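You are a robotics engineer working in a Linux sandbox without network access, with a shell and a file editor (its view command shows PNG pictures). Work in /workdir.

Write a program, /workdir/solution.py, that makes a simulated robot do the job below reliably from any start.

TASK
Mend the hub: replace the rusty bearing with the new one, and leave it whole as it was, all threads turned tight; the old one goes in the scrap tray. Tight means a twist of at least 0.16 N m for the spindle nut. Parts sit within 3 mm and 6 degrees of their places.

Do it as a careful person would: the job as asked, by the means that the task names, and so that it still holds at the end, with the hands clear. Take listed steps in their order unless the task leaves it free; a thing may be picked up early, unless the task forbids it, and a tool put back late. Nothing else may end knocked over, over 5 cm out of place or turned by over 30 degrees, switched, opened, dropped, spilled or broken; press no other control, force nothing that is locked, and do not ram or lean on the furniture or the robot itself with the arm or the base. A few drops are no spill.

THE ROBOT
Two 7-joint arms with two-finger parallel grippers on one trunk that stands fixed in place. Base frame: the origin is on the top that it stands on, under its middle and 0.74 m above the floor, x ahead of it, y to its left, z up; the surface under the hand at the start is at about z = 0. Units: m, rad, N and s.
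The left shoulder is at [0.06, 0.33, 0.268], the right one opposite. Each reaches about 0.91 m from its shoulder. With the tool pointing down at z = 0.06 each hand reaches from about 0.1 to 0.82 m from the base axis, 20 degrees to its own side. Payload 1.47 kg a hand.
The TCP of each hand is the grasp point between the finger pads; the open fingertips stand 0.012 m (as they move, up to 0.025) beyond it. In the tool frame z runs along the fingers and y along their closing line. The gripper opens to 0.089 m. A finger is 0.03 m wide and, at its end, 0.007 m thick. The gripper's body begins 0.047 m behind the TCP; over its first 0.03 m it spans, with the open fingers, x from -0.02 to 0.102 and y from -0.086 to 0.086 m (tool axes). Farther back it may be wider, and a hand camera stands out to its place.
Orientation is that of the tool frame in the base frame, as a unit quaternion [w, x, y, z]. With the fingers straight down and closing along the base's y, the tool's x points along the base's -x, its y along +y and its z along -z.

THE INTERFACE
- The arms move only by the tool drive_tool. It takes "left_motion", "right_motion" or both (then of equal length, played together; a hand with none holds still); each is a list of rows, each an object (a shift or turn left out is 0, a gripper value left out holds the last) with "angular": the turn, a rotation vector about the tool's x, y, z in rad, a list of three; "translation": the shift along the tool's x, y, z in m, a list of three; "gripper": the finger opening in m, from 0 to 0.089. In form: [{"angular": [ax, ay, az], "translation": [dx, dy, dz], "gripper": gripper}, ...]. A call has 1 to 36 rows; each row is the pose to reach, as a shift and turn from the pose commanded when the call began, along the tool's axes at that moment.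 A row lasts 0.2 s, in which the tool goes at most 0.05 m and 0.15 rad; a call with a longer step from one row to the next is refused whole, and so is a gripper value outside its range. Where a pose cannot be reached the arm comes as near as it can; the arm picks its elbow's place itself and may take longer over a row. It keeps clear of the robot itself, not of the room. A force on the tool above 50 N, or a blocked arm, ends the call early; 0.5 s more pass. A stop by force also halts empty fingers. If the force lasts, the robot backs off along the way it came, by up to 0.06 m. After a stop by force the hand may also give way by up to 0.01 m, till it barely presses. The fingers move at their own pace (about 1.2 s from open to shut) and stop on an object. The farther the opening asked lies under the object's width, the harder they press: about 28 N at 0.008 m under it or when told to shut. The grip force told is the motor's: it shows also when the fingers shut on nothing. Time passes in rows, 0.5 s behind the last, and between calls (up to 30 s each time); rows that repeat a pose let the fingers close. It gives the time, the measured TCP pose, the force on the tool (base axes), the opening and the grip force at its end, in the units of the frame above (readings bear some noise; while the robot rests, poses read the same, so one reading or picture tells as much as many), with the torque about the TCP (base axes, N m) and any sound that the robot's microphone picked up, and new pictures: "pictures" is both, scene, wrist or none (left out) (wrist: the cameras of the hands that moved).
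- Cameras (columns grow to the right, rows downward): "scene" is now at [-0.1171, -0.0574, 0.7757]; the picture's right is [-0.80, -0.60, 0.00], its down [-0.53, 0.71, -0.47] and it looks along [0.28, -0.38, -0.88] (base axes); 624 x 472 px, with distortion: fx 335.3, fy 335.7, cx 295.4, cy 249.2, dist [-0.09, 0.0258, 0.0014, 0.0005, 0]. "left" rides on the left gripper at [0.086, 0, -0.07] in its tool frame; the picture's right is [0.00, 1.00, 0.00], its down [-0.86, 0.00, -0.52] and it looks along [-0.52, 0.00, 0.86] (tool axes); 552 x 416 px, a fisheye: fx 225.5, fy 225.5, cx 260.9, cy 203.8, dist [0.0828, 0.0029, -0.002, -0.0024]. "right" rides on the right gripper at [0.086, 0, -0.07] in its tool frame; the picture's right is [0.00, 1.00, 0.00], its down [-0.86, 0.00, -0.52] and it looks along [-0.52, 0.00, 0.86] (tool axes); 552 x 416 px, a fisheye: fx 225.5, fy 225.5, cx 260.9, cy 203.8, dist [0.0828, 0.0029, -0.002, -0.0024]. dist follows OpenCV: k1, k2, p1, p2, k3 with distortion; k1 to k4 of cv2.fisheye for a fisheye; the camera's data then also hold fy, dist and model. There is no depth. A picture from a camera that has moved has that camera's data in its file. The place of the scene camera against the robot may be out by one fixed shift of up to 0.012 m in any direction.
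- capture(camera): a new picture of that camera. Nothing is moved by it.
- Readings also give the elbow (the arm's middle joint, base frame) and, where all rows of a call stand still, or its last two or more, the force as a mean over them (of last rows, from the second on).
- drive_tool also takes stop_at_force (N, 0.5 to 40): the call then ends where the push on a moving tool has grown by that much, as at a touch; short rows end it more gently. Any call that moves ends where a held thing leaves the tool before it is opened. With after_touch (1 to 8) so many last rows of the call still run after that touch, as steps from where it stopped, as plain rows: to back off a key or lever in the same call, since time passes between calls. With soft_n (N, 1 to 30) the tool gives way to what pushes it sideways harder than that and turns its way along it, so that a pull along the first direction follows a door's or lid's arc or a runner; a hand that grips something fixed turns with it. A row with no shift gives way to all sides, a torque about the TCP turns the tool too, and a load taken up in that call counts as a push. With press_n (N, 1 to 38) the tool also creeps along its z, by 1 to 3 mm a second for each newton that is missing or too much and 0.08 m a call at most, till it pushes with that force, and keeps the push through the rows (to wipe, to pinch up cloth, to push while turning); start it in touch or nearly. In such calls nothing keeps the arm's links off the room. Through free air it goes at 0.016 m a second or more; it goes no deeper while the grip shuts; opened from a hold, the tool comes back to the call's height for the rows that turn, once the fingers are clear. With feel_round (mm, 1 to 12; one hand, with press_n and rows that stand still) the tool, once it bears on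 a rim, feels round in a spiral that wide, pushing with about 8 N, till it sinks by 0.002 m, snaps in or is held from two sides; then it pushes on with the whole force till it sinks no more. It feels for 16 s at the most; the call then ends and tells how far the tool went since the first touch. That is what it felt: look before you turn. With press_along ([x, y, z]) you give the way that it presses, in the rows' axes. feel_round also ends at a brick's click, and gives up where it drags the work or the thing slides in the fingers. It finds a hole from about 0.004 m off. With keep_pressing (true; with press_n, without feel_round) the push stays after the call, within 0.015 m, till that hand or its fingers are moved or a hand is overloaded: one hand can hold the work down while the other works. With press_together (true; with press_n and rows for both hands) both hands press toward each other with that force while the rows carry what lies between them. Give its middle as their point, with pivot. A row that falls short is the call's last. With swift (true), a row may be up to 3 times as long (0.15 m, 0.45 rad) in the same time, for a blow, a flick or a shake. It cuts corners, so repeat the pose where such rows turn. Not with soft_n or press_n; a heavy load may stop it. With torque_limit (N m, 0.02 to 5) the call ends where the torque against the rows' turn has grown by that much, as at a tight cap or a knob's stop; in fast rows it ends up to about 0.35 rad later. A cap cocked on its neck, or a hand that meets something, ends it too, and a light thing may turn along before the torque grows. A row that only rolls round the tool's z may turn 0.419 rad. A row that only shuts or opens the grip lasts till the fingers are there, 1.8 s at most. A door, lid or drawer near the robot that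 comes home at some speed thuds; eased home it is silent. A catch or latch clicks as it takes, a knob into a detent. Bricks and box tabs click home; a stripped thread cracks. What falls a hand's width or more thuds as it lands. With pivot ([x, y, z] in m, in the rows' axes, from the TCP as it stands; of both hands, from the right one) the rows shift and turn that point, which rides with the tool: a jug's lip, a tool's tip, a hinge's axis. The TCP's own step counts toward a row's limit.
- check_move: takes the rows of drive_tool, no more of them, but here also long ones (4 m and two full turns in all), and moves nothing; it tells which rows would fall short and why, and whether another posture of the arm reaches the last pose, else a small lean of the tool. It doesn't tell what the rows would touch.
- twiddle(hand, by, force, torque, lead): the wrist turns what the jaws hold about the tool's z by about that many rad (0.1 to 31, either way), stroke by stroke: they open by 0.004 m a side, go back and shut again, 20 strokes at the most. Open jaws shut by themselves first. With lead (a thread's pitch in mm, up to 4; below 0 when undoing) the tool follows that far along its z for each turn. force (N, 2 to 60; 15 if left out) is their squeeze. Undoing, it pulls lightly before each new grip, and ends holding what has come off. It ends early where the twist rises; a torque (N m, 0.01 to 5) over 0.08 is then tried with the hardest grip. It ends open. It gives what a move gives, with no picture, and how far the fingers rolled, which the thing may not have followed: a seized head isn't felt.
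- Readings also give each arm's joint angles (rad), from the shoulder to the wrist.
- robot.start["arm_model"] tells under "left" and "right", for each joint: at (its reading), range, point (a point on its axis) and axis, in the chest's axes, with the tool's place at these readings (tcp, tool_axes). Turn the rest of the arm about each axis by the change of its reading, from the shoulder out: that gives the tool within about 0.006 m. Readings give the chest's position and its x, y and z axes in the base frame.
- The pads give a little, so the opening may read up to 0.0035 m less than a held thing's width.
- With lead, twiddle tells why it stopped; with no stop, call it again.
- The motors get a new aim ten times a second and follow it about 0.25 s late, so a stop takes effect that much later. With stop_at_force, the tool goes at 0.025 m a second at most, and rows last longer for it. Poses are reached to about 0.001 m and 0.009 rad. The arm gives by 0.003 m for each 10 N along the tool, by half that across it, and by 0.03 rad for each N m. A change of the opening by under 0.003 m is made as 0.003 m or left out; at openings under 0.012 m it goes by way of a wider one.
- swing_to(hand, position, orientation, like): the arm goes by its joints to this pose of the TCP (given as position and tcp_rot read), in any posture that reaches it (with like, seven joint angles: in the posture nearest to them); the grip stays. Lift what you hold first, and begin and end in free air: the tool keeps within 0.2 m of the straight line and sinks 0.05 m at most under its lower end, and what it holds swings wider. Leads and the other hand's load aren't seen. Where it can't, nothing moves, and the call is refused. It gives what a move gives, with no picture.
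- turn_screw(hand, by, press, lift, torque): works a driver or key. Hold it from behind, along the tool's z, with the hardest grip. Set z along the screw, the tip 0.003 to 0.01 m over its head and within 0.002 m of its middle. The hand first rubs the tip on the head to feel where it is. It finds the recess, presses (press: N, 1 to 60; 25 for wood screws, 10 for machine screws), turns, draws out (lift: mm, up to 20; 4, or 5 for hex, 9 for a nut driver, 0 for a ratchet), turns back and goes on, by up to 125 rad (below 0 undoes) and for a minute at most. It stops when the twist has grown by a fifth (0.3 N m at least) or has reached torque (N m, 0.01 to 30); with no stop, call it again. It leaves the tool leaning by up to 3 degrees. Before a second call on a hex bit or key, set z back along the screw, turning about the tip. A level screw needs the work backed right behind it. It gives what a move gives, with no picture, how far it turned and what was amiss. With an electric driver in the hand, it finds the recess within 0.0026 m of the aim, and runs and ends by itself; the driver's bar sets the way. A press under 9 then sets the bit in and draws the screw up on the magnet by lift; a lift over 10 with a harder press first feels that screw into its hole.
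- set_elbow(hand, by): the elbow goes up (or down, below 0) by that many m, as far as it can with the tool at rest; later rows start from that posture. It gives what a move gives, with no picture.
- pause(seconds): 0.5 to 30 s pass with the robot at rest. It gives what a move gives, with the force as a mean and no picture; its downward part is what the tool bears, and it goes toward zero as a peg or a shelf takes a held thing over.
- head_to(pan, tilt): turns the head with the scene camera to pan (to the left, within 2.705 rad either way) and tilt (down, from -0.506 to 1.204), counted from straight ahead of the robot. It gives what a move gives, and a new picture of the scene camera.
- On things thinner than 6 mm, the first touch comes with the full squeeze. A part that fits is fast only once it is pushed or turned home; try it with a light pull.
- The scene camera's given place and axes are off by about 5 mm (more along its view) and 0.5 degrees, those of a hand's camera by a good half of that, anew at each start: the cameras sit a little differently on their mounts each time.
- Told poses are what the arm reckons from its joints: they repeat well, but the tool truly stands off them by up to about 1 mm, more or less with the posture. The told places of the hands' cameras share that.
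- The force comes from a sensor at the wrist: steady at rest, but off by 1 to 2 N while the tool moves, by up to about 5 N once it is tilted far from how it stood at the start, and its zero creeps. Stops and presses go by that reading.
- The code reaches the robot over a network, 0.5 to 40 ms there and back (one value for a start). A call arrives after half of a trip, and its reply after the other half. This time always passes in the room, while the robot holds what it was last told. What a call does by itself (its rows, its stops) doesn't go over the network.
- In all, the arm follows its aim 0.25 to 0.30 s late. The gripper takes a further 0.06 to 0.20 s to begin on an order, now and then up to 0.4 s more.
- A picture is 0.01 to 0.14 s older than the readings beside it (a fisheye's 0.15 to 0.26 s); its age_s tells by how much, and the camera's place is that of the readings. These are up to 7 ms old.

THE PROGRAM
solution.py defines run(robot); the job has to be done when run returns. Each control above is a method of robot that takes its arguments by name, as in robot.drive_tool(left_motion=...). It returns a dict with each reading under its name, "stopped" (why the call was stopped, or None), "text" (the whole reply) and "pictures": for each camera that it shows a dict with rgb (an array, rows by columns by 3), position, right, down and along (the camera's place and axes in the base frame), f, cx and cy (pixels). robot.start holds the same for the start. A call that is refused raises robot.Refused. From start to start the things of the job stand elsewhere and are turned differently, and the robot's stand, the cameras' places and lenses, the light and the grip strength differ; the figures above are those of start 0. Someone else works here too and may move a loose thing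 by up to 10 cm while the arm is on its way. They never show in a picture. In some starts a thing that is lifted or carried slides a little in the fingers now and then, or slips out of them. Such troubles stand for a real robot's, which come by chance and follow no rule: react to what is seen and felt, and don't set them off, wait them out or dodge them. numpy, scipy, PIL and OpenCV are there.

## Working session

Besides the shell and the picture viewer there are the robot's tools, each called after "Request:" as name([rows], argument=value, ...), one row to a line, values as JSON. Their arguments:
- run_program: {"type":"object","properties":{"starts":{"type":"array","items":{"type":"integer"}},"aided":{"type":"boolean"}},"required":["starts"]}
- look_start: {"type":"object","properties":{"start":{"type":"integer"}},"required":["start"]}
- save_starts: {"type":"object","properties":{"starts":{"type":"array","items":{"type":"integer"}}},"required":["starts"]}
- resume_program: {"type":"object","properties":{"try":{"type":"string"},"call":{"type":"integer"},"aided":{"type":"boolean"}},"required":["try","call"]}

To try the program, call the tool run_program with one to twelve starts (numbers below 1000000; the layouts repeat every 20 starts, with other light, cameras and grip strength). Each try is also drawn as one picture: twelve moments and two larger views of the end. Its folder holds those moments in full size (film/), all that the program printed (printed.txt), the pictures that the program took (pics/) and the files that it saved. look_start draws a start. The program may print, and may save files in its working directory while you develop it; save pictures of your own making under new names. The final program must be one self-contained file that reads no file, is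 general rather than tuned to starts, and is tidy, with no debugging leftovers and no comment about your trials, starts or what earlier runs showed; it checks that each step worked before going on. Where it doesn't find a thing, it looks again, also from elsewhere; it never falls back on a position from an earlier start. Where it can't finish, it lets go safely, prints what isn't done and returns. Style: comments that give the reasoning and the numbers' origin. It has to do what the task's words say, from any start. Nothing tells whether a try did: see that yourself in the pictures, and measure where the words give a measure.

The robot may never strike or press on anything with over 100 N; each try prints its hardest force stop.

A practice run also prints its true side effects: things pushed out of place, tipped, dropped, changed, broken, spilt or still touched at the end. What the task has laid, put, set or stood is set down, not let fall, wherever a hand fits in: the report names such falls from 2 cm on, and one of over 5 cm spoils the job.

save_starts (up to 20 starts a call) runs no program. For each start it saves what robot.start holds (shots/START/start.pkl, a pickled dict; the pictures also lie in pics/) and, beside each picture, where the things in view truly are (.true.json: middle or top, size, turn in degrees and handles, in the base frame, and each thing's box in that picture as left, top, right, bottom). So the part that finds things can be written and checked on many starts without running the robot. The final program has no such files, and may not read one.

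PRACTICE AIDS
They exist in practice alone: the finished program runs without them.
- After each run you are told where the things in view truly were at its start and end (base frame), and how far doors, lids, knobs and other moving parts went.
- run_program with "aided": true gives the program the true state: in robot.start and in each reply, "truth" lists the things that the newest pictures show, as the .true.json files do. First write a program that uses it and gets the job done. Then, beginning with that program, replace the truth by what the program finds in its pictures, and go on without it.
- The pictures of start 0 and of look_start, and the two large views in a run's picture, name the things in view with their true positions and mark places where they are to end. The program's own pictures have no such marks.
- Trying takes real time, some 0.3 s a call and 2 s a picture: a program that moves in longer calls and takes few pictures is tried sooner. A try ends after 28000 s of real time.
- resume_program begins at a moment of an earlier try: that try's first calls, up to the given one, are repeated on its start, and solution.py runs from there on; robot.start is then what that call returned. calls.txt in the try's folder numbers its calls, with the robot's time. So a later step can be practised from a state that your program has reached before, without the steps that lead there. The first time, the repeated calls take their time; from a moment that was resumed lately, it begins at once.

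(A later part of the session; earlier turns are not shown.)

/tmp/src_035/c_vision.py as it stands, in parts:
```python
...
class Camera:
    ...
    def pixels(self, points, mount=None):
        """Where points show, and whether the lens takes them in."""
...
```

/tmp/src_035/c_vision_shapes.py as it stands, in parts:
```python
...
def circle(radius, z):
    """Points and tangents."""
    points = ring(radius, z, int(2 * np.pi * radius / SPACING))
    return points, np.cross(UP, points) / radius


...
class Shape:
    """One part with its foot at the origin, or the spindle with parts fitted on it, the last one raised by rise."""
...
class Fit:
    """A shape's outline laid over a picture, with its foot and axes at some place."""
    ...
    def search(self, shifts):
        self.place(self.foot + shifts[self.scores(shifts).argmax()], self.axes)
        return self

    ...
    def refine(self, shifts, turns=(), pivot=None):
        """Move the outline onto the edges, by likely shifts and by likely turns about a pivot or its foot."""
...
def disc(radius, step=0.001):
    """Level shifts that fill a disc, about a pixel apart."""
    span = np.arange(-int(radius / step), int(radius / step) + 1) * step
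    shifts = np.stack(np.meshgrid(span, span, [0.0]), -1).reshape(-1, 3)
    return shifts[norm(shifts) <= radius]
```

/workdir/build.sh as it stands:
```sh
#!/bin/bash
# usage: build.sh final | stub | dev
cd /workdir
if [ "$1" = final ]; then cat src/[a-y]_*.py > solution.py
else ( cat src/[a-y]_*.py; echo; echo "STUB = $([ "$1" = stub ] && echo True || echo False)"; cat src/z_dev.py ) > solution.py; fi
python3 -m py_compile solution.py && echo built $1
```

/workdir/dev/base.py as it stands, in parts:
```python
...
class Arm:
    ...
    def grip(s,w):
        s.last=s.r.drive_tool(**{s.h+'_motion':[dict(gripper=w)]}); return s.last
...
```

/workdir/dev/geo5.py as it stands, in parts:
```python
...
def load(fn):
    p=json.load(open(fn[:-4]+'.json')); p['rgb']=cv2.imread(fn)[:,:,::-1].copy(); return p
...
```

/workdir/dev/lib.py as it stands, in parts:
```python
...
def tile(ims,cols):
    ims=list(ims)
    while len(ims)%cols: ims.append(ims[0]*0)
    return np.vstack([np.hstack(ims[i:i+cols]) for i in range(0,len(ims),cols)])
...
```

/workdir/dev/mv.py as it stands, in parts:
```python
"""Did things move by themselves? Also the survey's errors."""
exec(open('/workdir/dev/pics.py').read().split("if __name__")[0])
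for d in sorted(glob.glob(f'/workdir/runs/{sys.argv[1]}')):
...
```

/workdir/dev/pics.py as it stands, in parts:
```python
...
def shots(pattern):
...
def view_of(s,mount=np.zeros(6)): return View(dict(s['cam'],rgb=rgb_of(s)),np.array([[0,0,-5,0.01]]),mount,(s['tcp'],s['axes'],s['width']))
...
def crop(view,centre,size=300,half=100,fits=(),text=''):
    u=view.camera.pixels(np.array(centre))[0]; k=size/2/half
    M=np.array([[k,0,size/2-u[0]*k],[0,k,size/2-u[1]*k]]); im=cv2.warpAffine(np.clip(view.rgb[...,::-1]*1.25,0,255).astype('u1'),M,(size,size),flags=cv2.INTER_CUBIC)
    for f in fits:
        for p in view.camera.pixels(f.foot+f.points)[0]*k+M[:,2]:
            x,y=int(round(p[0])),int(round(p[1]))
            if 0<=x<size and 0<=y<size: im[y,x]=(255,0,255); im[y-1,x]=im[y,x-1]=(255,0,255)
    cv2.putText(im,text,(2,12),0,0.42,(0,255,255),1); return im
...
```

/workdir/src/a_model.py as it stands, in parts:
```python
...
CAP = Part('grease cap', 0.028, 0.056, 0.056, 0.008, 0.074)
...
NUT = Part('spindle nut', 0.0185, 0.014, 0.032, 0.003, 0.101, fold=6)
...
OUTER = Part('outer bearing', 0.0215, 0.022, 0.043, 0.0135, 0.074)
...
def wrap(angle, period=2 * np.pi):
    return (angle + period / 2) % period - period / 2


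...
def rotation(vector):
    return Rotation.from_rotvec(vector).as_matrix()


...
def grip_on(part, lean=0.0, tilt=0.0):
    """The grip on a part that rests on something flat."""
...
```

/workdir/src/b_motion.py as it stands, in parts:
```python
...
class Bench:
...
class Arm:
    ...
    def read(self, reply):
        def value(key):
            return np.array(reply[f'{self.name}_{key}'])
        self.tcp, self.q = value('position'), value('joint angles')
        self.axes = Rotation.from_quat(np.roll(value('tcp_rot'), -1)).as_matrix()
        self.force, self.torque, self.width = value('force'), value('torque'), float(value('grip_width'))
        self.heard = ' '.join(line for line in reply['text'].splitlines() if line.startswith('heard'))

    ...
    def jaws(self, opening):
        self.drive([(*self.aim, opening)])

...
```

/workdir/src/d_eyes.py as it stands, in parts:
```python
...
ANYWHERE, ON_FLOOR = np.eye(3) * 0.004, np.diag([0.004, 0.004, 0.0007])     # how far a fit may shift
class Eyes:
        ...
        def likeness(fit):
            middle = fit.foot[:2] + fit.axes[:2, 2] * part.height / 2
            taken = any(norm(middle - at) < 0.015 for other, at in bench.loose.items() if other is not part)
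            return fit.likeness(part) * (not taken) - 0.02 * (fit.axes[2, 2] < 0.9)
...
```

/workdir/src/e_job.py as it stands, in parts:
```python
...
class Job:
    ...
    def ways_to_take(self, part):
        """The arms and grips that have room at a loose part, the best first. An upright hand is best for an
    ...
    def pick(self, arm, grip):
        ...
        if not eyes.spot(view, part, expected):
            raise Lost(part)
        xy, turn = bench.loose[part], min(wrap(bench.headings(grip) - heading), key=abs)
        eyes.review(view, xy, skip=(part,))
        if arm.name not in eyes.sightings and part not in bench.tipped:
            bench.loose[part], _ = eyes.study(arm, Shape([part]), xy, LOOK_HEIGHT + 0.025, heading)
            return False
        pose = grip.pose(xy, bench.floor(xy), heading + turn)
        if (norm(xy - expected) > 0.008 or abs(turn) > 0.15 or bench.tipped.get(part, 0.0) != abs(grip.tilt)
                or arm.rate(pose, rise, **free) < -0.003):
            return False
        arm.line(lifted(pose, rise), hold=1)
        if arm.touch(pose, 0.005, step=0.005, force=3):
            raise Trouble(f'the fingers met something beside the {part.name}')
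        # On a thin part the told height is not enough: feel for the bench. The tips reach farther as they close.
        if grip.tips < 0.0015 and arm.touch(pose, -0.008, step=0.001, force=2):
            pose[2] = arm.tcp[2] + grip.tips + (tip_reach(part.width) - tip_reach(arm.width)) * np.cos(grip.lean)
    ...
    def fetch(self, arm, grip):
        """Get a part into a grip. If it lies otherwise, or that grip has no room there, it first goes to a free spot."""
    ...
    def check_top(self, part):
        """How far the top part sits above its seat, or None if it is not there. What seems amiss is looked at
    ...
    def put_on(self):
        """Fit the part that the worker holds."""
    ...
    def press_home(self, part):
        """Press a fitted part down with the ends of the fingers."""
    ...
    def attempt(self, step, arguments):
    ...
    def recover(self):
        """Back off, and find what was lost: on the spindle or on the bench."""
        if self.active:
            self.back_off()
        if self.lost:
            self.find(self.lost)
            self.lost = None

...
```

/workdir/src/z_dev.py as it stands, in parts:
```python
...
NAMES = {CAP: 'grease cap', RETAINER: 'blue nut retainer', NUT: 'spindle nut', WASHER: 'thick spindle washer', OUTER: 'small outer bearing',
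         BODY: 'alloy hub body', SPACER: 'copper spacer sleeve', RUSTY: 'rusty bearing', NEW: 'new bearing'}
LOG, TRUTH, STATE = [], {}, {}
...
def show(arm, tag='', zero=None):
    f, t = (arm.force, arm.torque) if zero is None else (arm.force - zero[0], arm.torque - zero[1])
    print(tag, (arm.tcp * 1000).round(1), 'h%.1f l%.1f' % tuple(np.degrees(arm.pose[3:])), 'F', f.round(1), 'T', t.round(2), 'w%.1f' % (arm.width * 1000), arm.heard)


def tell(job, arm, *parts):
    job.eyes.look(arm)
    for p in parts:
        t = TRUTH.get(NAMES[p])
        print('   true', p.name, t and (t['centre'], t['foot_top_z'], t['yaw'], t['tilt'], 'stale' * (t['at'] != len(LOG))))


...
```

```bash
cd /workdir && cat > dev/firsts.py <<'E'
import pickle,glob,sys
for run in sys.argv[1:]:
    L=pickle.load(open(glob.glob(f'/workdir/runs/*{run}')[-1]+'/log.pkl','rb'))['log']
    print(run,len(L),[(i+1,L[i]['step'],L[i]['where'][1:3]) for i in range(1,len(L)) if 'recover' in L[i]['where'] and 'recover' not in L[i-1]['where']])
E
python3 dev/firsts.py 035_start113 035_start114 035_start127 035_start128 035_start116; cat dev/e22.py | head -30; sed -n 183,190p runs/035_start113/calls.txt | cut -c1-150
```

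```text
035_start113 288 [(182, 'strip spindle nut', ['recover', 'back_off']), (200, 'strip spindle nut', ['recover', 'back_off']), (209, 'strip spindle nut', ['recover', 'back_off']), (230, 'strip spindle nut', ['recover', 'back_off']), (239, 'strip spindle nut', ['recover', 'back_off']), (248, 'strip spindle nut', ['recover', 'back_off']), (269, 'strip spindle nut', ['recover', 'back_off'])]
035_start114 622 [(245, 'scrap', ['recover', 'back_off']), (428, 'refit washer', ['recover', 'back_off']), (572, 'refit grease cap', ['recover', 'back_off']), (591, 'refit grease cap', ['recover', 'back_off'])]
035_start127 291 [(180, 'strip outer bearing', ['recover', 'back_off']), (201, 'strip outer bearing', ['recover', 'back_off']), (216, 'strip outer bearing', ['recover', 'back_off']), (228, 'strip outer bearing', ['recover', 'back_off']), (243, 'strip outer bearing', ['recover', 'back_off']), (255, 'strip outer bearing', ['recover', 'back_off']), (270, 'strip outer bearing', ['recover', 'back_off'])]
035_start128 470 [(341, 'refit hub body', ['recover', 'back_off'])]
035_start116 452 [(180, 'strip outer bearing', ['recover', 'back_off']), (209, 'strip outer bearing', ['recover', 'back_off']), (444, 'refit hub body', ['recover', 'back_off'])]
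def experiment(job, robot):
    arm = job.worker; arm.read(robot.start); arm.aim = arm.tcp, arm.axes; hub = job.bench.hub
    heading = arm.pose[3]; arm.grip = grip_on(BODY)
    pose = arm.grip.pose(hub, BODY.seat, heading); print('seat', pose)
    show(arm, 'start'); tell(job, arm, BODY)
    arm.release(); tell(job, arm, BODY)
    neck = Grip(replace(BODY, width=0.049), 0.0, (0, 0, tip_reach(0.049) + 0.054), 0.053)
    pose = neck.pose(hub, BODY.seat, heading); print('neck', pose)
    arm.line(lifted(pose, 0.016)); arm.jaws(0.053); show(arm, 'open')
    zero = arm.force
    arm.touch(pose, -0.004); show(arm, 'touch')
    arm.line(lifted(np.r_[pose[:2], arm.tcp[2], pose[3:]], 0.001), hold=1)
    arm.jaws(0.038); show(arm, 'closed'); arm.grip = neck
    tell(job, arm, BODY)
    for push in arm.strain(pose, 1, zero):
        show(arm, 'push')
        if push > 32: break
    arm.ease(pose); show(arm, 'eased'); tell(job, arm, BODY)
    for k in range(2):
        arm.wring(pose, 10.0, 0.2); show(arm, 'wring')
    arm.ease(pose); arm.release(); show(arm, 'free'); tell(job, arm, BODY, NEW, SPACER)
183 311.5 s drive_tool
184 312.7 s swing_to
185 313.7 s swing_to
186 315.3 s drive_tool
187 316.3 s pause
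188 316.3 s capture
189 320.9 s drive_tool
190 321.9 s pause
```

```bash
cd /workdir && cat > dev/g1.py <<'E'
def experiment(job, robot):
    arm = job.worker; job.active.jaws(0.05)
    job.recover()
    job.attempt(job.fetch, (arm, grip_on(NUT))) if False else job.fetch(arm, grip_on(NUT))
    tell(job, arm, NUT)
    job.put_on(); show(arm, 'on'); tell(job, arm, NUT); print(job.check_top(NUT))
E
python3 dev/resume.py 035_start113 181 dev/g1.py dev
```

```text
built dev
```

Request:
resume_program(try="035_start113", call=181, aided=true)

```text
start 113: the program ran to its end; ended at 659 s after 197 calls; force stops 0; side effects: none; picture: runs/036_start113/film.png
truly, at the start (base frame, m): new bearing middle [0.094, -0.036, 0.01], turned 174.0 degrees; alloy hub body middle [0.122, 0.145, 0.053], turned -90.0 degrees; grease cap middle [0.122, 0.145, 0.102], turned -90.0 degrees; scrap tray top [0.184, -0.175, 0.004], turned -69.0 degrees; trailer hub leaflet middle [0.484, 0.224, 0.133], turned -79.0 degrees
truly, at the end (base frame, m): new bearing middle [0.094, -0.036, 0.01], turned 174.0 degrees; alloy hub body middle [0.122, 0.146, 0.053], turned -90.0 degrees; small outer bearing middle [0.122, 0.145, 0.084], turned -90.0 degrees; thick spindle washer middle [0.122, 0.146, 0.098], turned -91.0 degrees; spindle nut middle [0.122, 0.145, 0.107], turned -123.0 degrees; blue nut retainer middle [0.013, 0.168, 0.007], turned 75.0 degrees; grease cap middle [0.299, -0.089, 0.028], turned -85.0 degrees; scrap tray top [0.184, -0.175, 0.004], turned -69.0 degrees; scrap tray middle [0.184, -0.175, 0.015], turned -69.0 degrees; trailer hub leaflet middle [0.484, 0.224, 0.133], turned -79.0 degrees
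  7 spot spindle nut 0.56 1.57 ([-1.3, 0.8], 90)
  10 spot spindle nut 0.44 1.57 ([0.0, -1.8], 90)
  13 spot spindle nut 0.43 1.57 ([0.2, 0.8], 90)
  16 spot spindle nut 0.41 1.57 ([0.4, 0.6], 90)
  25 spot grease cap 0.0  ([1.4, 0.4], 0)
   true spindle nut ([0.191, 0.021, 0.027], [0.02, 0.034], -90.0, 0, '')
on [122.2 144.3 168.8] h27.2 l-0.2 F [ 0.  -0.4 -0.2] T [ 0.07 -0.02 -0.02] w49.2 
   true spindle nut ([0.122, 0.145, 0.107], [0.1, 0.114], -123.0, 0, '')
0.0
calls 197 clock None cpu 16 step None
```

```bash
cd /workdir && python3 dev/log.py 036_start113 1 45 | cut -c1-170; cat /tmp/a.txt /tmp/b.txt | grep -c "OK\|FAIL"
```

```text
1 run>experiment r [167.0 83.7 161.4] h24 l-2 F [0.1 -0.2 0.3] Tz 0.01 w50.4   
2 back_off r [166.9 83.3 161.4] h24 l-2 F [0.4 -0.5 0.2] Tz 0.00 w50.4   
3 recover>find>travel>swing r [167.1 83.5 166.6] h27 l-1 F [0.0 -0.2 0.0] Tz 0.00 w50.4   
4 recover>find>travel>swing r [167.0 83.9 169.9] h30 l-0 F [0.2 -0.3 0.2] Tz -0.01 w50.4   
5 recover>find>travel r [167.0 83.9 169.8] h30 l-0 F [0.2 -0.3 0.3] Tz -0.01 w88.8   
6 experiment>recover>find r [167.0 83.9 169.9] h30 l-0 F [0.3 -0.5 0.2] Tz -0.01 w88.8   
7 experiment>recover>find capture
8 fetch>pick>travel r [235.8 -21.2 113.2] h155 l39 F [2.8 -0.3 0.1] Tz -0.07 w48.8   
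9 experiment>fetch>pick r [235.8 -21.3 113.4] h155 l39 F [2.8 -0.3 0.0] Tz -0.07 w48.8   
10 experiment>fetch>pick capture
11 fetch>pick>travel r [238.4 -22.3 113.8] h145 l39 F [2.7 -0.1 -0.2] Tz -0.12 w48.8   
12 experiment>fetch>pick r [238.3 -22.5 113.8] h145 l39 F [2.7 -0.1 -0.4] Tz -0.12 w48.8   
13 experiment>fetch>pick capture
14 fetch>pick>travel r [237.8 -21.4 113.7] h155 l39 F [3.0 0.1 0.1] Tz -0.12 w48.8   
15 experiment>fetch>pick r [237.8 -21.3 113.6] h155 l39 F [2.8 -0.1 0.1] Tz -0.10 w48.8   
16 experiment>fetch>pick capture
17 pick r [237.7 -21.5 113.5] h157 l39 F [2.8 -0.2 0.1] Tz -0.07 w48.8   
18 touch r [237.8 -21.7 35.8] h157 l39 F [2.9 -0.3 0.1] Tz -0.07 w48.8   
19 pick r [237.8 -21.6 30.4] h157 l39 F [2.7 -0.4 0.2] Tz -0.06 w48.8   
20 pick>close r [237.9 -21.6 30.5] h157 l39 F [2.8 -0.1 0.3] Tz -0.06 w36.8   
21 pick r [237.5 -22.0 50.5] h157 l39 F [3.0 -0.2 -0.5] Tz -0.09 w36.8   
22 pick r [237.6 -22.0 115.8] h157 l39 F [3.1 0.2 -0.5] Tz -0.13 w36.8   
23 fetch>park>travel r [201.9 15.3 68.2] h150 l-47 F [-1.7 0.4 1.1] Tz -0.03 w36.8   
24 experiment>fetch>park r [201.7 15.3 68.2] h150 l-47 F [-1.8 0.2 1.1] Tz -0.06 w36.8   
25 experiment>fetch>park capture
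26 set_down r [201.3 14.7 51.4] h150 l-47 F [-1.7 0.3 1.1] Tz -0.04 w36.8   
27 touch r [201.5 15.1 27.7] h150 l-47 F [-1.7 0.4 1.6] Tz -0.05 w36.8 STOP  
28 set_down>release r [201.5 15.1 27.6] h150 l-47 F [-1.8 0.0 1.5] Tz -0.08 w48.8   
29 set_down r [201.2 14.2 63.8] h150 l-47 F [-1.8 0.2 1.4] Tz -0.06 w48.8   
30 fetch>pick>travel>swing r [188.1 0.9 63.7] h121 l-25 F [-1.8 0.2 1.0] Tz -0.01 w48.8   
31 fetch>pick>travel>swing r [184.7 -6.3 67.9] h78 l1 F [-1.2 0.1 0.4] Tz 0.00 w48.8   
32 fetch>pick>travel>swing r [187.2 -5.9 76.6] h40 l15 F [-0.9 0.1 0.1] Tz 0.01 w48.8   
33 fetch>pick>travel>swing r [190.2 4.3 90.4] h6 l10 F [-0.4 -0.3 0.2] Tz -0.01 w48.8   
34 fetch>pick>travel>swing r [189.2 22.5 110.0] h-30 l-0 F [-0.1 -0.3 0.4] Tz 0.00 w48.8   
35 fetch>pick>travel r [189.4 22.4 110.0] h-30 l-0 F [0.0 -0.6 0.3] Tz 0.00 w48.8   
36 experiment>fetch>pick r [189.4 22.4 110.0] h-30 l-0 F [0.1 -0.5 0.3] Tz 0.00 w48.8   
37 experiment>fetch>pick capture
38 pick>study>travel r [190.2 22.5 109.9] h56 l-0 F [-0.2 -0.4 0.2] Tz 0.00 w88.8   
39 fetch>pick>study r [190.3 22.5 109.9] h56 l-0 F [0.0 -0.3 0.2] Tz 0.00 w88.8   
40 fetch>pick>study capture
41 pick>study>travel r [192.3 24.8 110.5] h-73 l0 F [0.0 -0.3 0.2] Tz 0.00 w88.8   
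42 fetch>pick>study r [192.3 24.8 110.4] h-73 l0 F [0.1 -0.2 0.2] Tz 0.00 w88.8   
43 fetch>pick>study capture
44 pick>study>travel r [190.0 21.7 110.0] h-30 l0 F [0.1 -0.2 0.1] Tz -0.01 w88.8   
45 fetch>pick>study r [190.1 21.7 110.0] h-30 l0 F [0.1 -0.3 0.1] Tz -0.01 w88.8   
67
```

```bash
cd /workdir && sed -i 's/or abs(turn) > 0.15 or bench.tipped/or abs(turn) > 0.3 or bench.tipped/' src/e_job.py && cat > dev/g1.py <<'E'
def experiment(job, robot):
    arm = job.worker; job.active.jaws(0.05); job.eyes.sightings[arm.name] = []
    job.recover()
    old = Bench.headings
    Bench.headings = lambda self, grip: (lambda h: h[np.abs(wrap(h + 0.43)) < 1] if grip.tilt else h)(old(self, grip))
    def ways(part):
        return [w for w in Job.ways_to_take(job, part) if w[1].tilt >= 0]
    job.ways_to_take = ways
    job.fetch(arm, grip_on(NUT))
    tell(job, arm, NUT)
    job.put_on(); show(arm, 'on'); tell(job, arm, NUT); print(job.check_top(NUT))
E
python3 dev/resume.py 035_start113 181 dev/g1.py dev
```

```text
built dev
```

Request:
resume_program(try="035_start113", call=181, aided=true)

```text
start 113: the program crashed; ended at 335 s after 17 calls; force stops 0; side effects: none; picture: runs/037_start113/film.png
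truly, at the start (base frame, m): new bearing middle [0.094, -0.036, 0.01], turned 174.0 degrees; alloy hub body middle [0.122, 0.145, 0.053], turned -90.0 degrees; grease cap middle [0.122, 0.145, 0.102], turned -90.0 degrees; scrap tray top [0.184, -0.175, 0.004], turned -69.0 degrees; trailer hub leaflet middle [0.484, 0.224, 0.133], turned -79.0 degrees
truly, at the end (base frame, m): new bearing middle [0.094, -0.036, 0.01], turned 174.0 degrees; alloy hub body middle [0.122, 0.146, 0.053], turned -90.0 degrees; small outer bearing middle [0.122, 0.145, 0.084], turned -90.0 degrees; thick spindle washer middle [0.122, 0.146, 0.098], turned -90.0 degrees; spindle nut middle [0.282, -0.036, 0.007], turned -102.0 degrees; blue nut retainer middle [0.013, 0.168, 0.007], turned 75.0 degrees; grease cap middle [0.299, -0.089, 0.028], turned -85.0 degrees; scrap tray top [0.184, -0.175, 0.004], turned -69.0 degrees; scrap tray middle [0.184, -0.175, 0.015], turned -69.0 degrees; trailer hub leaflet middle [0.484, 0.224, 0.133], turned -79.0 degrees
  7 spot spindle nut 0.55 1.57 ([-1.3, 0.8], 90)
  10 spot spindle nut 0.47 1.57 ([-1.1, 1.0], 90)
Traceback (most recent call last):
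  File "solution.py", line 2291, in run
    experiment(restore(spy, pickle.loads(SAVED)) if SAVED else Job(spy), spy)
    ~~~~~~~~~~^^^^^^^^^^^^^^^^^^^^^^^^^^^^^^^^^^^^^^^^^^^^^^^^^^^^^^^^^^^^^^^
  File "solution.py", line 2311, in experiment
    job.fetch(arm, grip_on(NUT))
    ~~~~~~~~~^^^^^^^^^^^^^^^^^^^
  File "solution.py", line 1628, in fetch
    if self.pick(*ways[0]) and ways[0] == (arm, grip):
       ~~~~~~~~~^^^^^^^^^^
  File "solution.py", line 1613, in pick
    arm.line(lifted(pose, LOOK_HEIGHT))
    ~~~~~~~~^^^^^^^^^^^^^^^^^^^^^^^^^^^
  File "solution.py", line 669, in line
    return self.line_to(pose[:3], hand_axes(pose[3], pose[4]), **options)
           ~~~~~~~~~~~~^^^^^^^^^^^^^^^^^^^^^^^^^^^^^^^^^^^^^^^^^^^^^^^^^^
  File "solution.py", line 665, in line_to
    return self.drive(poses + poses[-1:] * hold, **options)
           ~~~~~~~~~~^^^^^^^^^^^^^^^^^^^^^^^^^^^^^^^^^^^^^^
  File "solution.py", line 654, in drive
    stopped = self.take_in(self.robot.drive_tool(**{f'{self.name}_motion': rows}, **options), chunk[-1][:2])
  File "solution.py", line 640, in take_in
    raise Dropped(grip)
<run_path>.Dropped: the spindle nut slipped from the fingers

calls 17 clock 335.4 cpu 5 step None
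Traceback (most recent call last):
  File "solution.py", line 2300, in run
    pickle.dump(dict(start={k: v for k, v in robot.start.items() if k != 'pictures'}, log=LOG), open('log.pkl', 'wb'))
    ~~~~~~~~~~~^^^^^^^^^^^^^^^^^^^^^^^^^^^^^^^^^^^^^^^^^^^^^^^^^^^^^^^^^^^^^^^^^^^^^^^^^^^^^^^^^^^^^^^^^^^^^^^^^^^^^^^
AttributeError: Can't get local object 'experiment.<locals>.ways'
```

```bash
cd /workdir && cat /tmp/m30.txt | grep -v "\] OK   worker\|  OK   worker" ; cat /tmp/m30.txt | grep -c OK;  cat /tmp/m30.txt | grep "\. .* OK" | cut -c1-330
```

```text
70
63 no hand has room at the spindle nut. [drop nut 0, drop rusty 0, drop rusty 0] OK   worker left worst -0.0061 scrap [scrap, fetch, pick, close, jaws, drive] drive [ -6. 176.  35.   0.] [ 0.23 -0.42  0.03  0.26  0.35] swings 41 picks 12 29s 
65 no hand has room at the spindle nut. [move new bearing, drop nut 90] OK   worker right worst -1.0000 refit spindle nut [refit, fetch, park, set_down, touch, line, line_to, drive] drive [-1000.   171.   117.     4.] [ 0.43 -0.15  0.02  2.36 -1.2 ] swings 23 picks 10 24s 
70 no hand has room at the nut retainer. no hand has room at the nut retainer. no hand has room at the grease cap. [drop retainer 0, move grease cap, drop cap 90] OK   worker left worst -0.0024 strip nut retainer [strip, fetch, pick, touch, line, line_to, drive] drive [-2. 88. 82. 32.] [ 0.23 -0.08  0.07  3.93 -0.25] swings 43 p
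96 the left arm finds no clear way. the left arm finds no clear way. [drop rusty 106, move spindle nut] OK   worker left worst -0.0035 scrap [scrap, fetch, park, travel, swing] swing [11. -4. 87. 32.] [-0.03  0.1   0.32  3.67  0.  ] swings 78 picks 10 65s 
```

```bash
cd /workdir && cat > dev/g1.py <<'E'
def experiment(job, robot):
    arm = job.worker; job.active.jaws(0.05); job.eyes.sightings[arm.name] = []
    job.recover()
    old, old2 = Bench.headings, Job.ways_to_take
    Bench.headings = lambda self, grip: (lambda h: h[np.abs(wrap(h + 0.43)) < 1] if grip.tilt else h)(old(self, grip))
    Job.ways_to_take = lambda self, part: [w for w in old2(self, part) if w[1].tilt >= 0]
    job.attempt(lambda: job.fetch(arm, grip_on(NUT)), ())
    tell(job, arm, NUT)
    if TRUTH[NAMES[NUT]]['tilt'] > 90:
        job.put_on(); show(arm, 'on'); tell(job, arm, NUT); print(job.check_top(NUT))
E
python3 dev/resume.py 035_start113 181 dev/g1.py dev
```

```text
built dev
```

Request:
resume_program(try="035_start113", call=181, aided=true)

```text
start 113: the program ran to its end; ended at 610 s after 162 calls; force stops 0; side effects: none; picture: runs/038_start113/film.png
truly, at the start (base frame, m): new bearing middle [0.094, -0.036, 0.01], turned 174.0 degrees; alloy hub body middle [0.122, 0.145, 0.053], turned -90.0 degrees; grease cap middle [0.122, 0.145, 0.102], turned -90.0 degrees; scrap tray top [0.184, -0.175, 0.004], turned -69.0 degrees; trailer hub leaflet middle [0.484, 0.224, 0.133], turned -79.0 degrees
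truly, at the end (base frame, m): new bearing middle [0.094, -0.036, 0.01], turned 174.0 degrees; alloy hub body middle [0.122, 0.146, 0.053], turned -90.0 degrees; small outer bearing middle [0.122, 0.145, 0.084], turned -90.0 degrees; thick spindle washer middle [0.122, 0.146, 0.098], turned -91.0 degrees; spindle nut middle [0.122, 0.145, 0.107], turned 2.0 degrees; blue nut retainer middle [0.013, 0.168, 0.007], turned 75.0 degrees; grease cap middle [0.299, -0.089, 0.028], turned -85.0 degrees; scrap tray top [0.184, -0.175, 0.004], turned -69.0 degrees; scrap tray middle [0.184, -0.175, 0.015], turned -69.0 degrees; trailer hub leaflet middle [0.484, 0.224, 0.133], turned -79.0 degrees
  7 spot spindle nut 0.56 1.57 ([-1.4, 0.6], 90)
  10 spot spindle nut 0.43 1.57 ([-0.9, 1.6], 90)
   true spindle nut ([0.379, -0.041, 0.027], [0.02, 0.034], 177.0, 180, '')
  39 grip spindle nut by [0.0, 0.0, 0.0] 0 left ([-0.4, 0.1, 0.3], 180)
on [122.6 145.8 168.3] h31.7 l0.0 F [ 0.2 -0.4 -0.1] T [ 0.06  0.02 -0.01] w49.2 
   true spindle nut ([0.122, 0.145, 0.107], [0.1, 0.114], 2.0, 180, '')
  162 rise spindle nut 0.0 (-1.0, 180)
0.0
calls 162 clock None cpu 6 step <lambda>
```

```bash
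cd /workdir && cat > dev/g2.py <<'E'
def experiment(job, robot):
    arm = job.worker; job.active.jaws(0.07); job.eyes.sightings[arm.name] = []; part = job.lost
    job.recover()
    job.attempt(lambda: job.fetch(arm, grip_on(part)), ())
    tell(job, arm, part)
    if part is CAP:
        job.put_on(); job.press_home(CAP); tell(job, arm, part)
E
python3 dev/resume.py 035_start127 179 dev/g2.py dev
```

```text
built dev
```

Request:
resume_program(try="035_start127", call=179, aided=true)

```text
start 127: the program ran to its end; ended at 623 s after 148 calls; force stops 0; side effects: none; picture: runs/039_start127/film.png
truly, at the start (base frame, m): new bearing middle [0.537, 0.219, 0.01], turned 134.0 degrees; alloy hub body middle [0.545, 0.078, 0.053], turned 180.0 degrees; grease cap middle [0.545, 0.078, 0.102], turned 180.0 degrees; scrap tray top [0.265, 0.137, 0.004], turned -146.0 degrees; scrap tray middle [0.265, 0.137, 0.015], turned -146.0 degrees; trailer hub leaflet middle [0.669, -0.194, 0.133], turned -160.0 degrees
truly, at the end (base frame, m): new bearing middle [0.537, 0.219, 0.01], turned 134.0 degrees; copper spacer sleeve middle [0.545, 0.078, 0.059], turned 180.0 degrees; alloy hub body middle [0.545, 0.078, 0.053], turned -180.0 degrees; small outer bearing middle [0.396, 0.081, 0.011], turned -146.0 degrees; thick spindle washer middle [0.437, 0.225, 0.003], turned 180.0 degrees; spindle nut middle [0.422, 0.129, 0.007], turned 105.0 degrees; blue nut retainer middle [0.517, -0.047, 0.007], turned 134.0 degrees; grease cap middle [0.692, 0.05, 0.028], turned -177.0 degrees; scrap tray top [0.265, 0.137, 0.004], turned -146.0 degrees; scrap tray middle [0.265, 0.137, 0.015], turned -146.0 degrees
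bearing 0.41  ([3.1, -0.4], 180)
  39 spot outer bearing 0.43 1.26 ([-181.3, 88.3], 180)
Trying again: no hand has room at the outer bearing.
Trying again: no hand has room at the outer bearing.
Trying again: no hand has room at the outer bearing.
Trying again: the outer bearing is not where it was.
  46 spot outer bearing 0.37 1.26 ([-189.6, 80.5], 180)
  63 spot outer bearing 0.4  ([2.8, -0.3], 180)
  66 spot outer bearing 0.42 1.26 ([-189.8, 82.5], 180)
  69 spot outer bearing 0.0 1.26 ([-189.8, 82.5], 180)
  72 spot outer bearing 0.0 1.26 ([-189.8, 82.5], 180)
  75 spot outer bearing 0.0 1.26 ([-189.8, 82.5], 180)
  78 spot outer bearing 0.0 1.26 ([-189.8, 82.5], 180)
Trying again: the outer bearing is not where it was.
  82 spot outer bearing 0.37  ([-3.0, 2.3], 180)
  98 spot outer bearing 0.37  ([2.4, -0.5], 180)
  101 spot outer bearing 0.43 1.26 ([-179.7, 89.7], 180)
  104 spot outer bearing 0.0 1.26 ([-179.7, 89.7], 180)
  107 spot outer bearing 0.0 1.26 ([-179.7, 89.7], 180)
  110 spot outer bearing 0.0 1.26 ([-179.7, 89.7], 180)
  113 spot outer bearing 0.0 1.26 ([-179.7, 89.7], 180)
Trying again: the outer bearing is not where it was.
  117 spot outer bearing 0.37 1.26 ([-189.2, 81.9], 180)
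  133 spot outer bearing 0.4  ([2.3, -0.2], 180)
  136 spot outer bearing 0.0  ([2.3, -0.2], 180)
  139 spot outer bearing 0.42 1.26 ([-56.5, 52.6], 180)
  142 spot outer bearing 0.0 1.26 ([-56.5, 52.6], 180)
  145 spot outer bearing 0.0 1.26 ([-56.5, 52.6], 180)
  148 spot outer bearing 0.0 1.26 ([-56.5, 52.6], 180)
Traceback (most recent call last):
  File "solution.py", line 2291, in run
    experiment(restore(spy, pickle.loads(SAVED)) if SAVED else Job(spy), spy)
    ~~~~~~~~~~^^^^^^^^^^^^^^^^^^^^^^^^^^^^^^^^^^^^^^^^^^^^^^^^^^^^^^^^^^^^^^^
  File "solution.py", line 2306, in experiment
    job.attempt(lambda: job.fetch(arm, grip_on(part)), ())
    ~~~~~~~~~~~^^^^^^^^^^^^^^^^^^^^^^^^^^^^^^^^^^^^^^^^^^^
  File "solution.py", line 2281, in attempt
    return _attempt(self, step, arguments)
  File "solution.py", line 1988, in attempt
    return step(*arguments)
  File "solution.py", line 2306, in <lambda>
    job.attempt(lambda: job.fetch(arm, grip_on(part)), ())
                        ~~~~~~~~~^^^^^^^^^^^^^^^^^^^^
  File "solution.py", line 1627, in fetch
    raise Cramped(f'no hand has room at the {part.name}') if self.bench.daring < DARING else Lost(part)
<run_path>.Lost: the outer bearing is not where it was

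calls 148 clock None cpu 148 step <lambda>
```

```bash
cd /workdir && ls runs/039_start127/pics | head -60 | tr '\n' ' '; cat dev/pics.py | head -30; sed -n 12,32p dev/lib.py
```

```text
220_left.json 220_left.png 223_left.json 223_left.png 228_left.json 228_left.png 234_scene.json 234_scene.png 235_scene.json 235_scene.png 236_scene.json 236_scene.png 237_scene.json 237_scene.png 238_scene.json 238_scene.png 243_right.json 243_right.png 253_left.json 253_left.png 256_left.json 256_left.png 263_left.json 263_left.png 270_scene.json 270_scene.png 271_scene.json 271_scene.png 272_scene.json 272_scene.png 273_scene.json 273_scene.png 274_scene.json 274_scene.png 281_left.json 281_left.png 284_left.json 284_left.png 287_left.json 287_left.png 291_left.json 291_left.png 294_left.json 294_left.png 297_left.json 297_left.png 302_left.json 302_left.png 307_scene.json 307_scene.png 308_scene.json 308_scene.png 309_scene.json 309_scene.png 310_scene.json 310_scene.png 311_scene.json 311_scene.png 318_left.json 318_left.png """All hand pictures of runs with their state and truth."""
exec(open('/workdir/dev/lib.py').read())
STUB=False
exec(compile(open('/workdir/src/z_dev.py').read(),'dev','exec'),globals())
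import os
PARTS={n:p for p,n in NAMES.items()}; BYNAME={p.name:p for p in NAMES}
def shots(pattern):
    for d in sorted(glob.glob(f'/workdir/runs/{pattern}')):
        D=pickle.load(open(d+'/log.pkl','rb')); files=sorted(glob.glob(d+'/pics/*.png'),key=lambda f:int(os.path.basename(f).split('_')[0])); files=[f for f in files if not os.path.basename(f).startswith('000')]
        caps=[(i,e) for i,e in enumerate(D['log'],1) if e.get('cams')]
        assert len(caps)==len(files),(d,len(caps),len(files))
        for (i,e),f in zip(caps,files):
            if e['call']!='capture': continue
            h=e['kw']['camera']; r=e['reply']; st=e['state']
            yield dict(run=d.split('/')[-1],call=i,file=f,hand=h,cam=e['cams'][h],what=e['where'][-3] if e['where'][-2]=='look' else e['where'][-2],where=e['where'],step=e['step'],state=st,start=D['start'],reply=r,
                       tcp=st[h]['tcp'],axes=st[h]['axes'],width=st[h]['width'],
                       truth={PARTS.get(t['name'],t['name']):t for t in r.get('truth',[]) if 'centre' in t},grip=st[h]['grip'])
def rgb_of(s): return cv2.imread(s['file'])[...,::-1]
def view_of(s,mount=np.zeros(6)): return View(dict(s['cam'],rgb=rgb_of(s)),np.array([[0,0,-5,0.01]]),mount,(s['tcp'],s['axes'],s['width']))
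def fitted_of(s): return [BYNAME[k[1]] for k in s['state']['bench']['fitted']]
def crop(view,centre,size=300,half=100,fits=(),text=''):
    u=view.camera.pixels(np.array(centre))[0]; k=size/2/half
    M=np.array([[k,0,size/2-u[0]*k],[0,k,size/2-u[1]*k]]); im=cv2.warpAffine(np.clip(view.rgb[...,::-1]*1.25,0,255).astype('u1'),M,(size,size),flags=cv2.INTER_CUBIC)
    for f in fits:
        for p in view.camera.pixels(f.foot+f.points)[0]*k+M[:,2]:
            x,y=int(round(p[0])),int(round(p[1]))
            if 0<=x<size and 0<=y<size: im[y,x]=(255,0,255); im[y-1,x]=im[y,x-1]=(255,0,255)
    cv2.putText(im,text,(2,12),0,0.42,(0,255,255),1); return im
if __name__=='__main__':
    for s in shots(sys.argv[1]): print(s['call'],s['file'][-13:],s['where'][-3:],s['step'],end=' | ')
class StartOnly:
    def __init__(s,start): s.start=start
def sweep(i):
    return pickle.load(open(glob.glob(f'/workdir/runs/02[01]_start{i}/sweep.pkl')[0],'rb'))
def arms_of(start,bench=None):
    r=StartOnly(start); b=bench or Bench(); L,R=Arm(r,'left',b),Arm(r,'right',b); L.other,R.other=R,L; return L,R
def tile(ims,cols):
    ims=list(ims)
    while len(ims)%cols: ims.append(ims[0]*0)
    return np.vstack([np.hstack(ims[i:i+cols]) for i in range(0,len(ims),cols)])
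def true_bench(i):
    T=true_things(i); b=Bench()
    b.normals,b.edges=pickle.load(open('/workdir/dev/tables.pkl','rb'))[i]
    l=T['trailer hub leaflet']; a=np.radians(l['yaw']+90); b.leaflet=np.r_[np.array(l['centre'][:2])-0.0965*unit(a),a]
    b.fence=b.edges+np.where(b.normals@unit(a)>0.5,0,0.2)
    b.hub=np.array(T['grease cap']['centre'][:2]); b.tray=np.r_[T['scrap tray']['centre'][:2],np.radians(T['scrap tray']['yaw'])]
    b.loose={NEW:np.array(T['new bearing']['centre'][:2])}
    return b
def set_q(A,q):
    A.q=np.array(q); A.tcp,A.axes,_=A.chain.tool_at(A.q); A.aim=A.tcp,A.axes
def bar(r): return ''.join('#' if v>0.01 else '+' if v>0 else '.' for v in r)
```

```bash
cd /workdir && ls runs/039_start127/pics/*.png | wc -l; python3 - <<'E'
import pickle,cv2,numpy as np
L=pickle.load(open('/workdir/runs/039_start127/log.pkl','rb'))['log']
print([(i,list(e['cams'])[0][0]) for i,e in enumerate(L,1) if e.get('cams')])
E
ls runs/039_start127/pics/*.png | sed 's/.*\///; s/.png//' | sort -n | tr '\n' ' '
```

```text
47
[(5, 'l'), (8, 'l'), (12, 'l'), (18, 's'), (19, 's'), (20, 's'), (21, 's'), (22, 's'), (27, 'r'), (36, 'l'), (39, 'l'), (46, 'l'), (52, 's'), (53, 's'), (54, 's'), (55, 's'), (56, 's'), (63, 'l'), (66, 'l'), (69, 'l'), (72, 'l'), (75, 'l'), (78, 'l'), (82, 'l'), (87, 's'), (88, 's'), (89, 's'), (90, 's'), (91, 's'), (98, 'l'), (101, 'l'), (104, 'l'), (107, 'l'), (110, 'l'), (113, 'l'), (117, 'l'), (122, 's'), (123, 's'), (124, 's'), (125, 's'), (126, 's'), (133, 'l'), (136, 'l'), (139, 'l'), (142, 'l'), (145, 'l'), (148, 'l')]
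220_left 223_left 228_left 234_scene 235_scene 236_scene 237_scene 238_scene 243_right 253_left 256_left 263_left 270_scene 271_scene 272_scene 273_scene 274_scene 281_left 284_left 287_left 291_left 294_left 297_left 302_left 307_scene 308_scene 309_scene 310_scene 311_scene 318_left 321_left 324_left 328_left 331_left 334_left 339_left 344_scene 345_scene 346_scene 347_scene 348_scene 355_left 358_left 361_left 365_left 368_left 371_left 
```

```bash
cd /workdir && cat > /tmp/v.py <<'E'
exec(open('/workdir/dev/pics.py').read().split("if __name__")[0])
S={s['call']:s for s in shots('039_start127')}
ims=[]
for c in (5,8,12,27,36,39,63,133):
    s=S[c]; v=view_of(s); t=s['truth'].get(OUTER)
    print(c,s['where'][-3:],s['tcp'].round(3),t and t['centre'])
    im=cv2.imread(s['file']); u=v.camera.pixels(np.array([0.396,0.081,0.011]))[0]
    cv2.circle(im,tuple(u.astype(int)),45,(255,0,255),1); cv2.putText(im,str(c),(5,20),0,0.6,(0,255,255),1); ims.append(cv2.resize(im,None,fx=0.8,fy=0.8))
cv2.imwrite('/workdir/pics/t.png',tile(ims,4))
E
python3 /tmp/v.py
```

```text
5 ['recover', 'find', 'look'] [0.553 0.059 0.17 ] [0.396, 0.081, 0.011]
8 ['fetch', 'pick', 'look'] [0.396 0.068 0.113] [0.396, 0.081, 0.011]
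12 ['recover', 'find', 'look'] [0.396 0.08  0.17 ] [0.396, 0.081, 0.011]
27 ['recover', 'find', 'look'] [ 0.757 -0.36   0.17 ] [0.396, 0.081, 0.011]
36 ['recover', 'find', 'look'] [0.405 0.08  0.17 ] [0.396, 0.081, 0.011]
39 ['recover', 'find', 'look'] [0.22  0.156 0.17 ] [0.396, 0.081, 0.011]
63 ['recover', 'find', 'look'] [0.403 0.081 0.17 ] [0.396, 0.081, 0.011]
133 ['recover', 'find', 'look'] [0.404 0.079 0.17 ] [0.396, 0.081, 0.011]
```

View /workdir/pics/t.png

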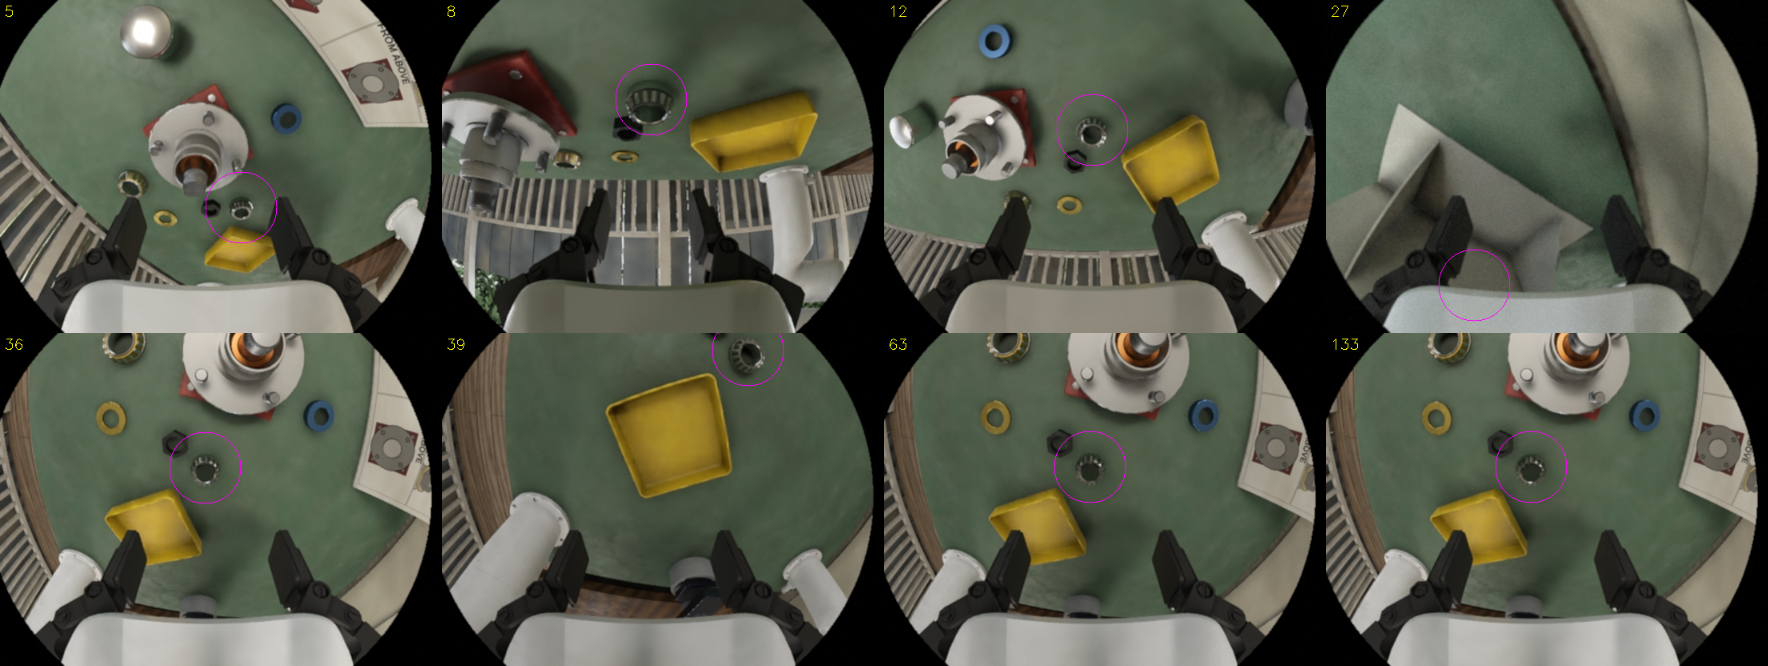

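```bash
cd /workdir && cat > /tmp/v.py <<'E'
exec(open('/workdir/dev/pics.py').read().split("if __name__")[0])
S={s['call']:s for s in shots('039_start127')}
ims=[];ims2=[]
for c in (5,8,12,36,39):
    s=S[c]; v=view_of(s,s['state']['eyes']['mounts']['left']); mid=np.array([0.396,0.081,0.011])
    f=Fit(v,Shape([OUTER]),mid+[0,0,0.011],rotation([0,np.pi,0])).search(disc(0.003)).refine(ON_FLOOR)
    g=Fit(v,Shape([OUTER]),mid-[0,0,0.011]).search(disc(0.006)).refine(ON_FLOOR)
    h=45 if c==8 else 28
    ims.append(crop(v,mid,340,h)); ims2.append(crop(v,mid,340,h,[f],'down %.2f %.2f up %.2f %.2f'%(f.score,f.likeness(OUTER),g.score,g.likeness(OUTER))))
cv2.imwrite('/workdir/pics/t.png',tile(ims+ims2,5))
E
python3 /tmp/v.py
```

```text
(no output)
```

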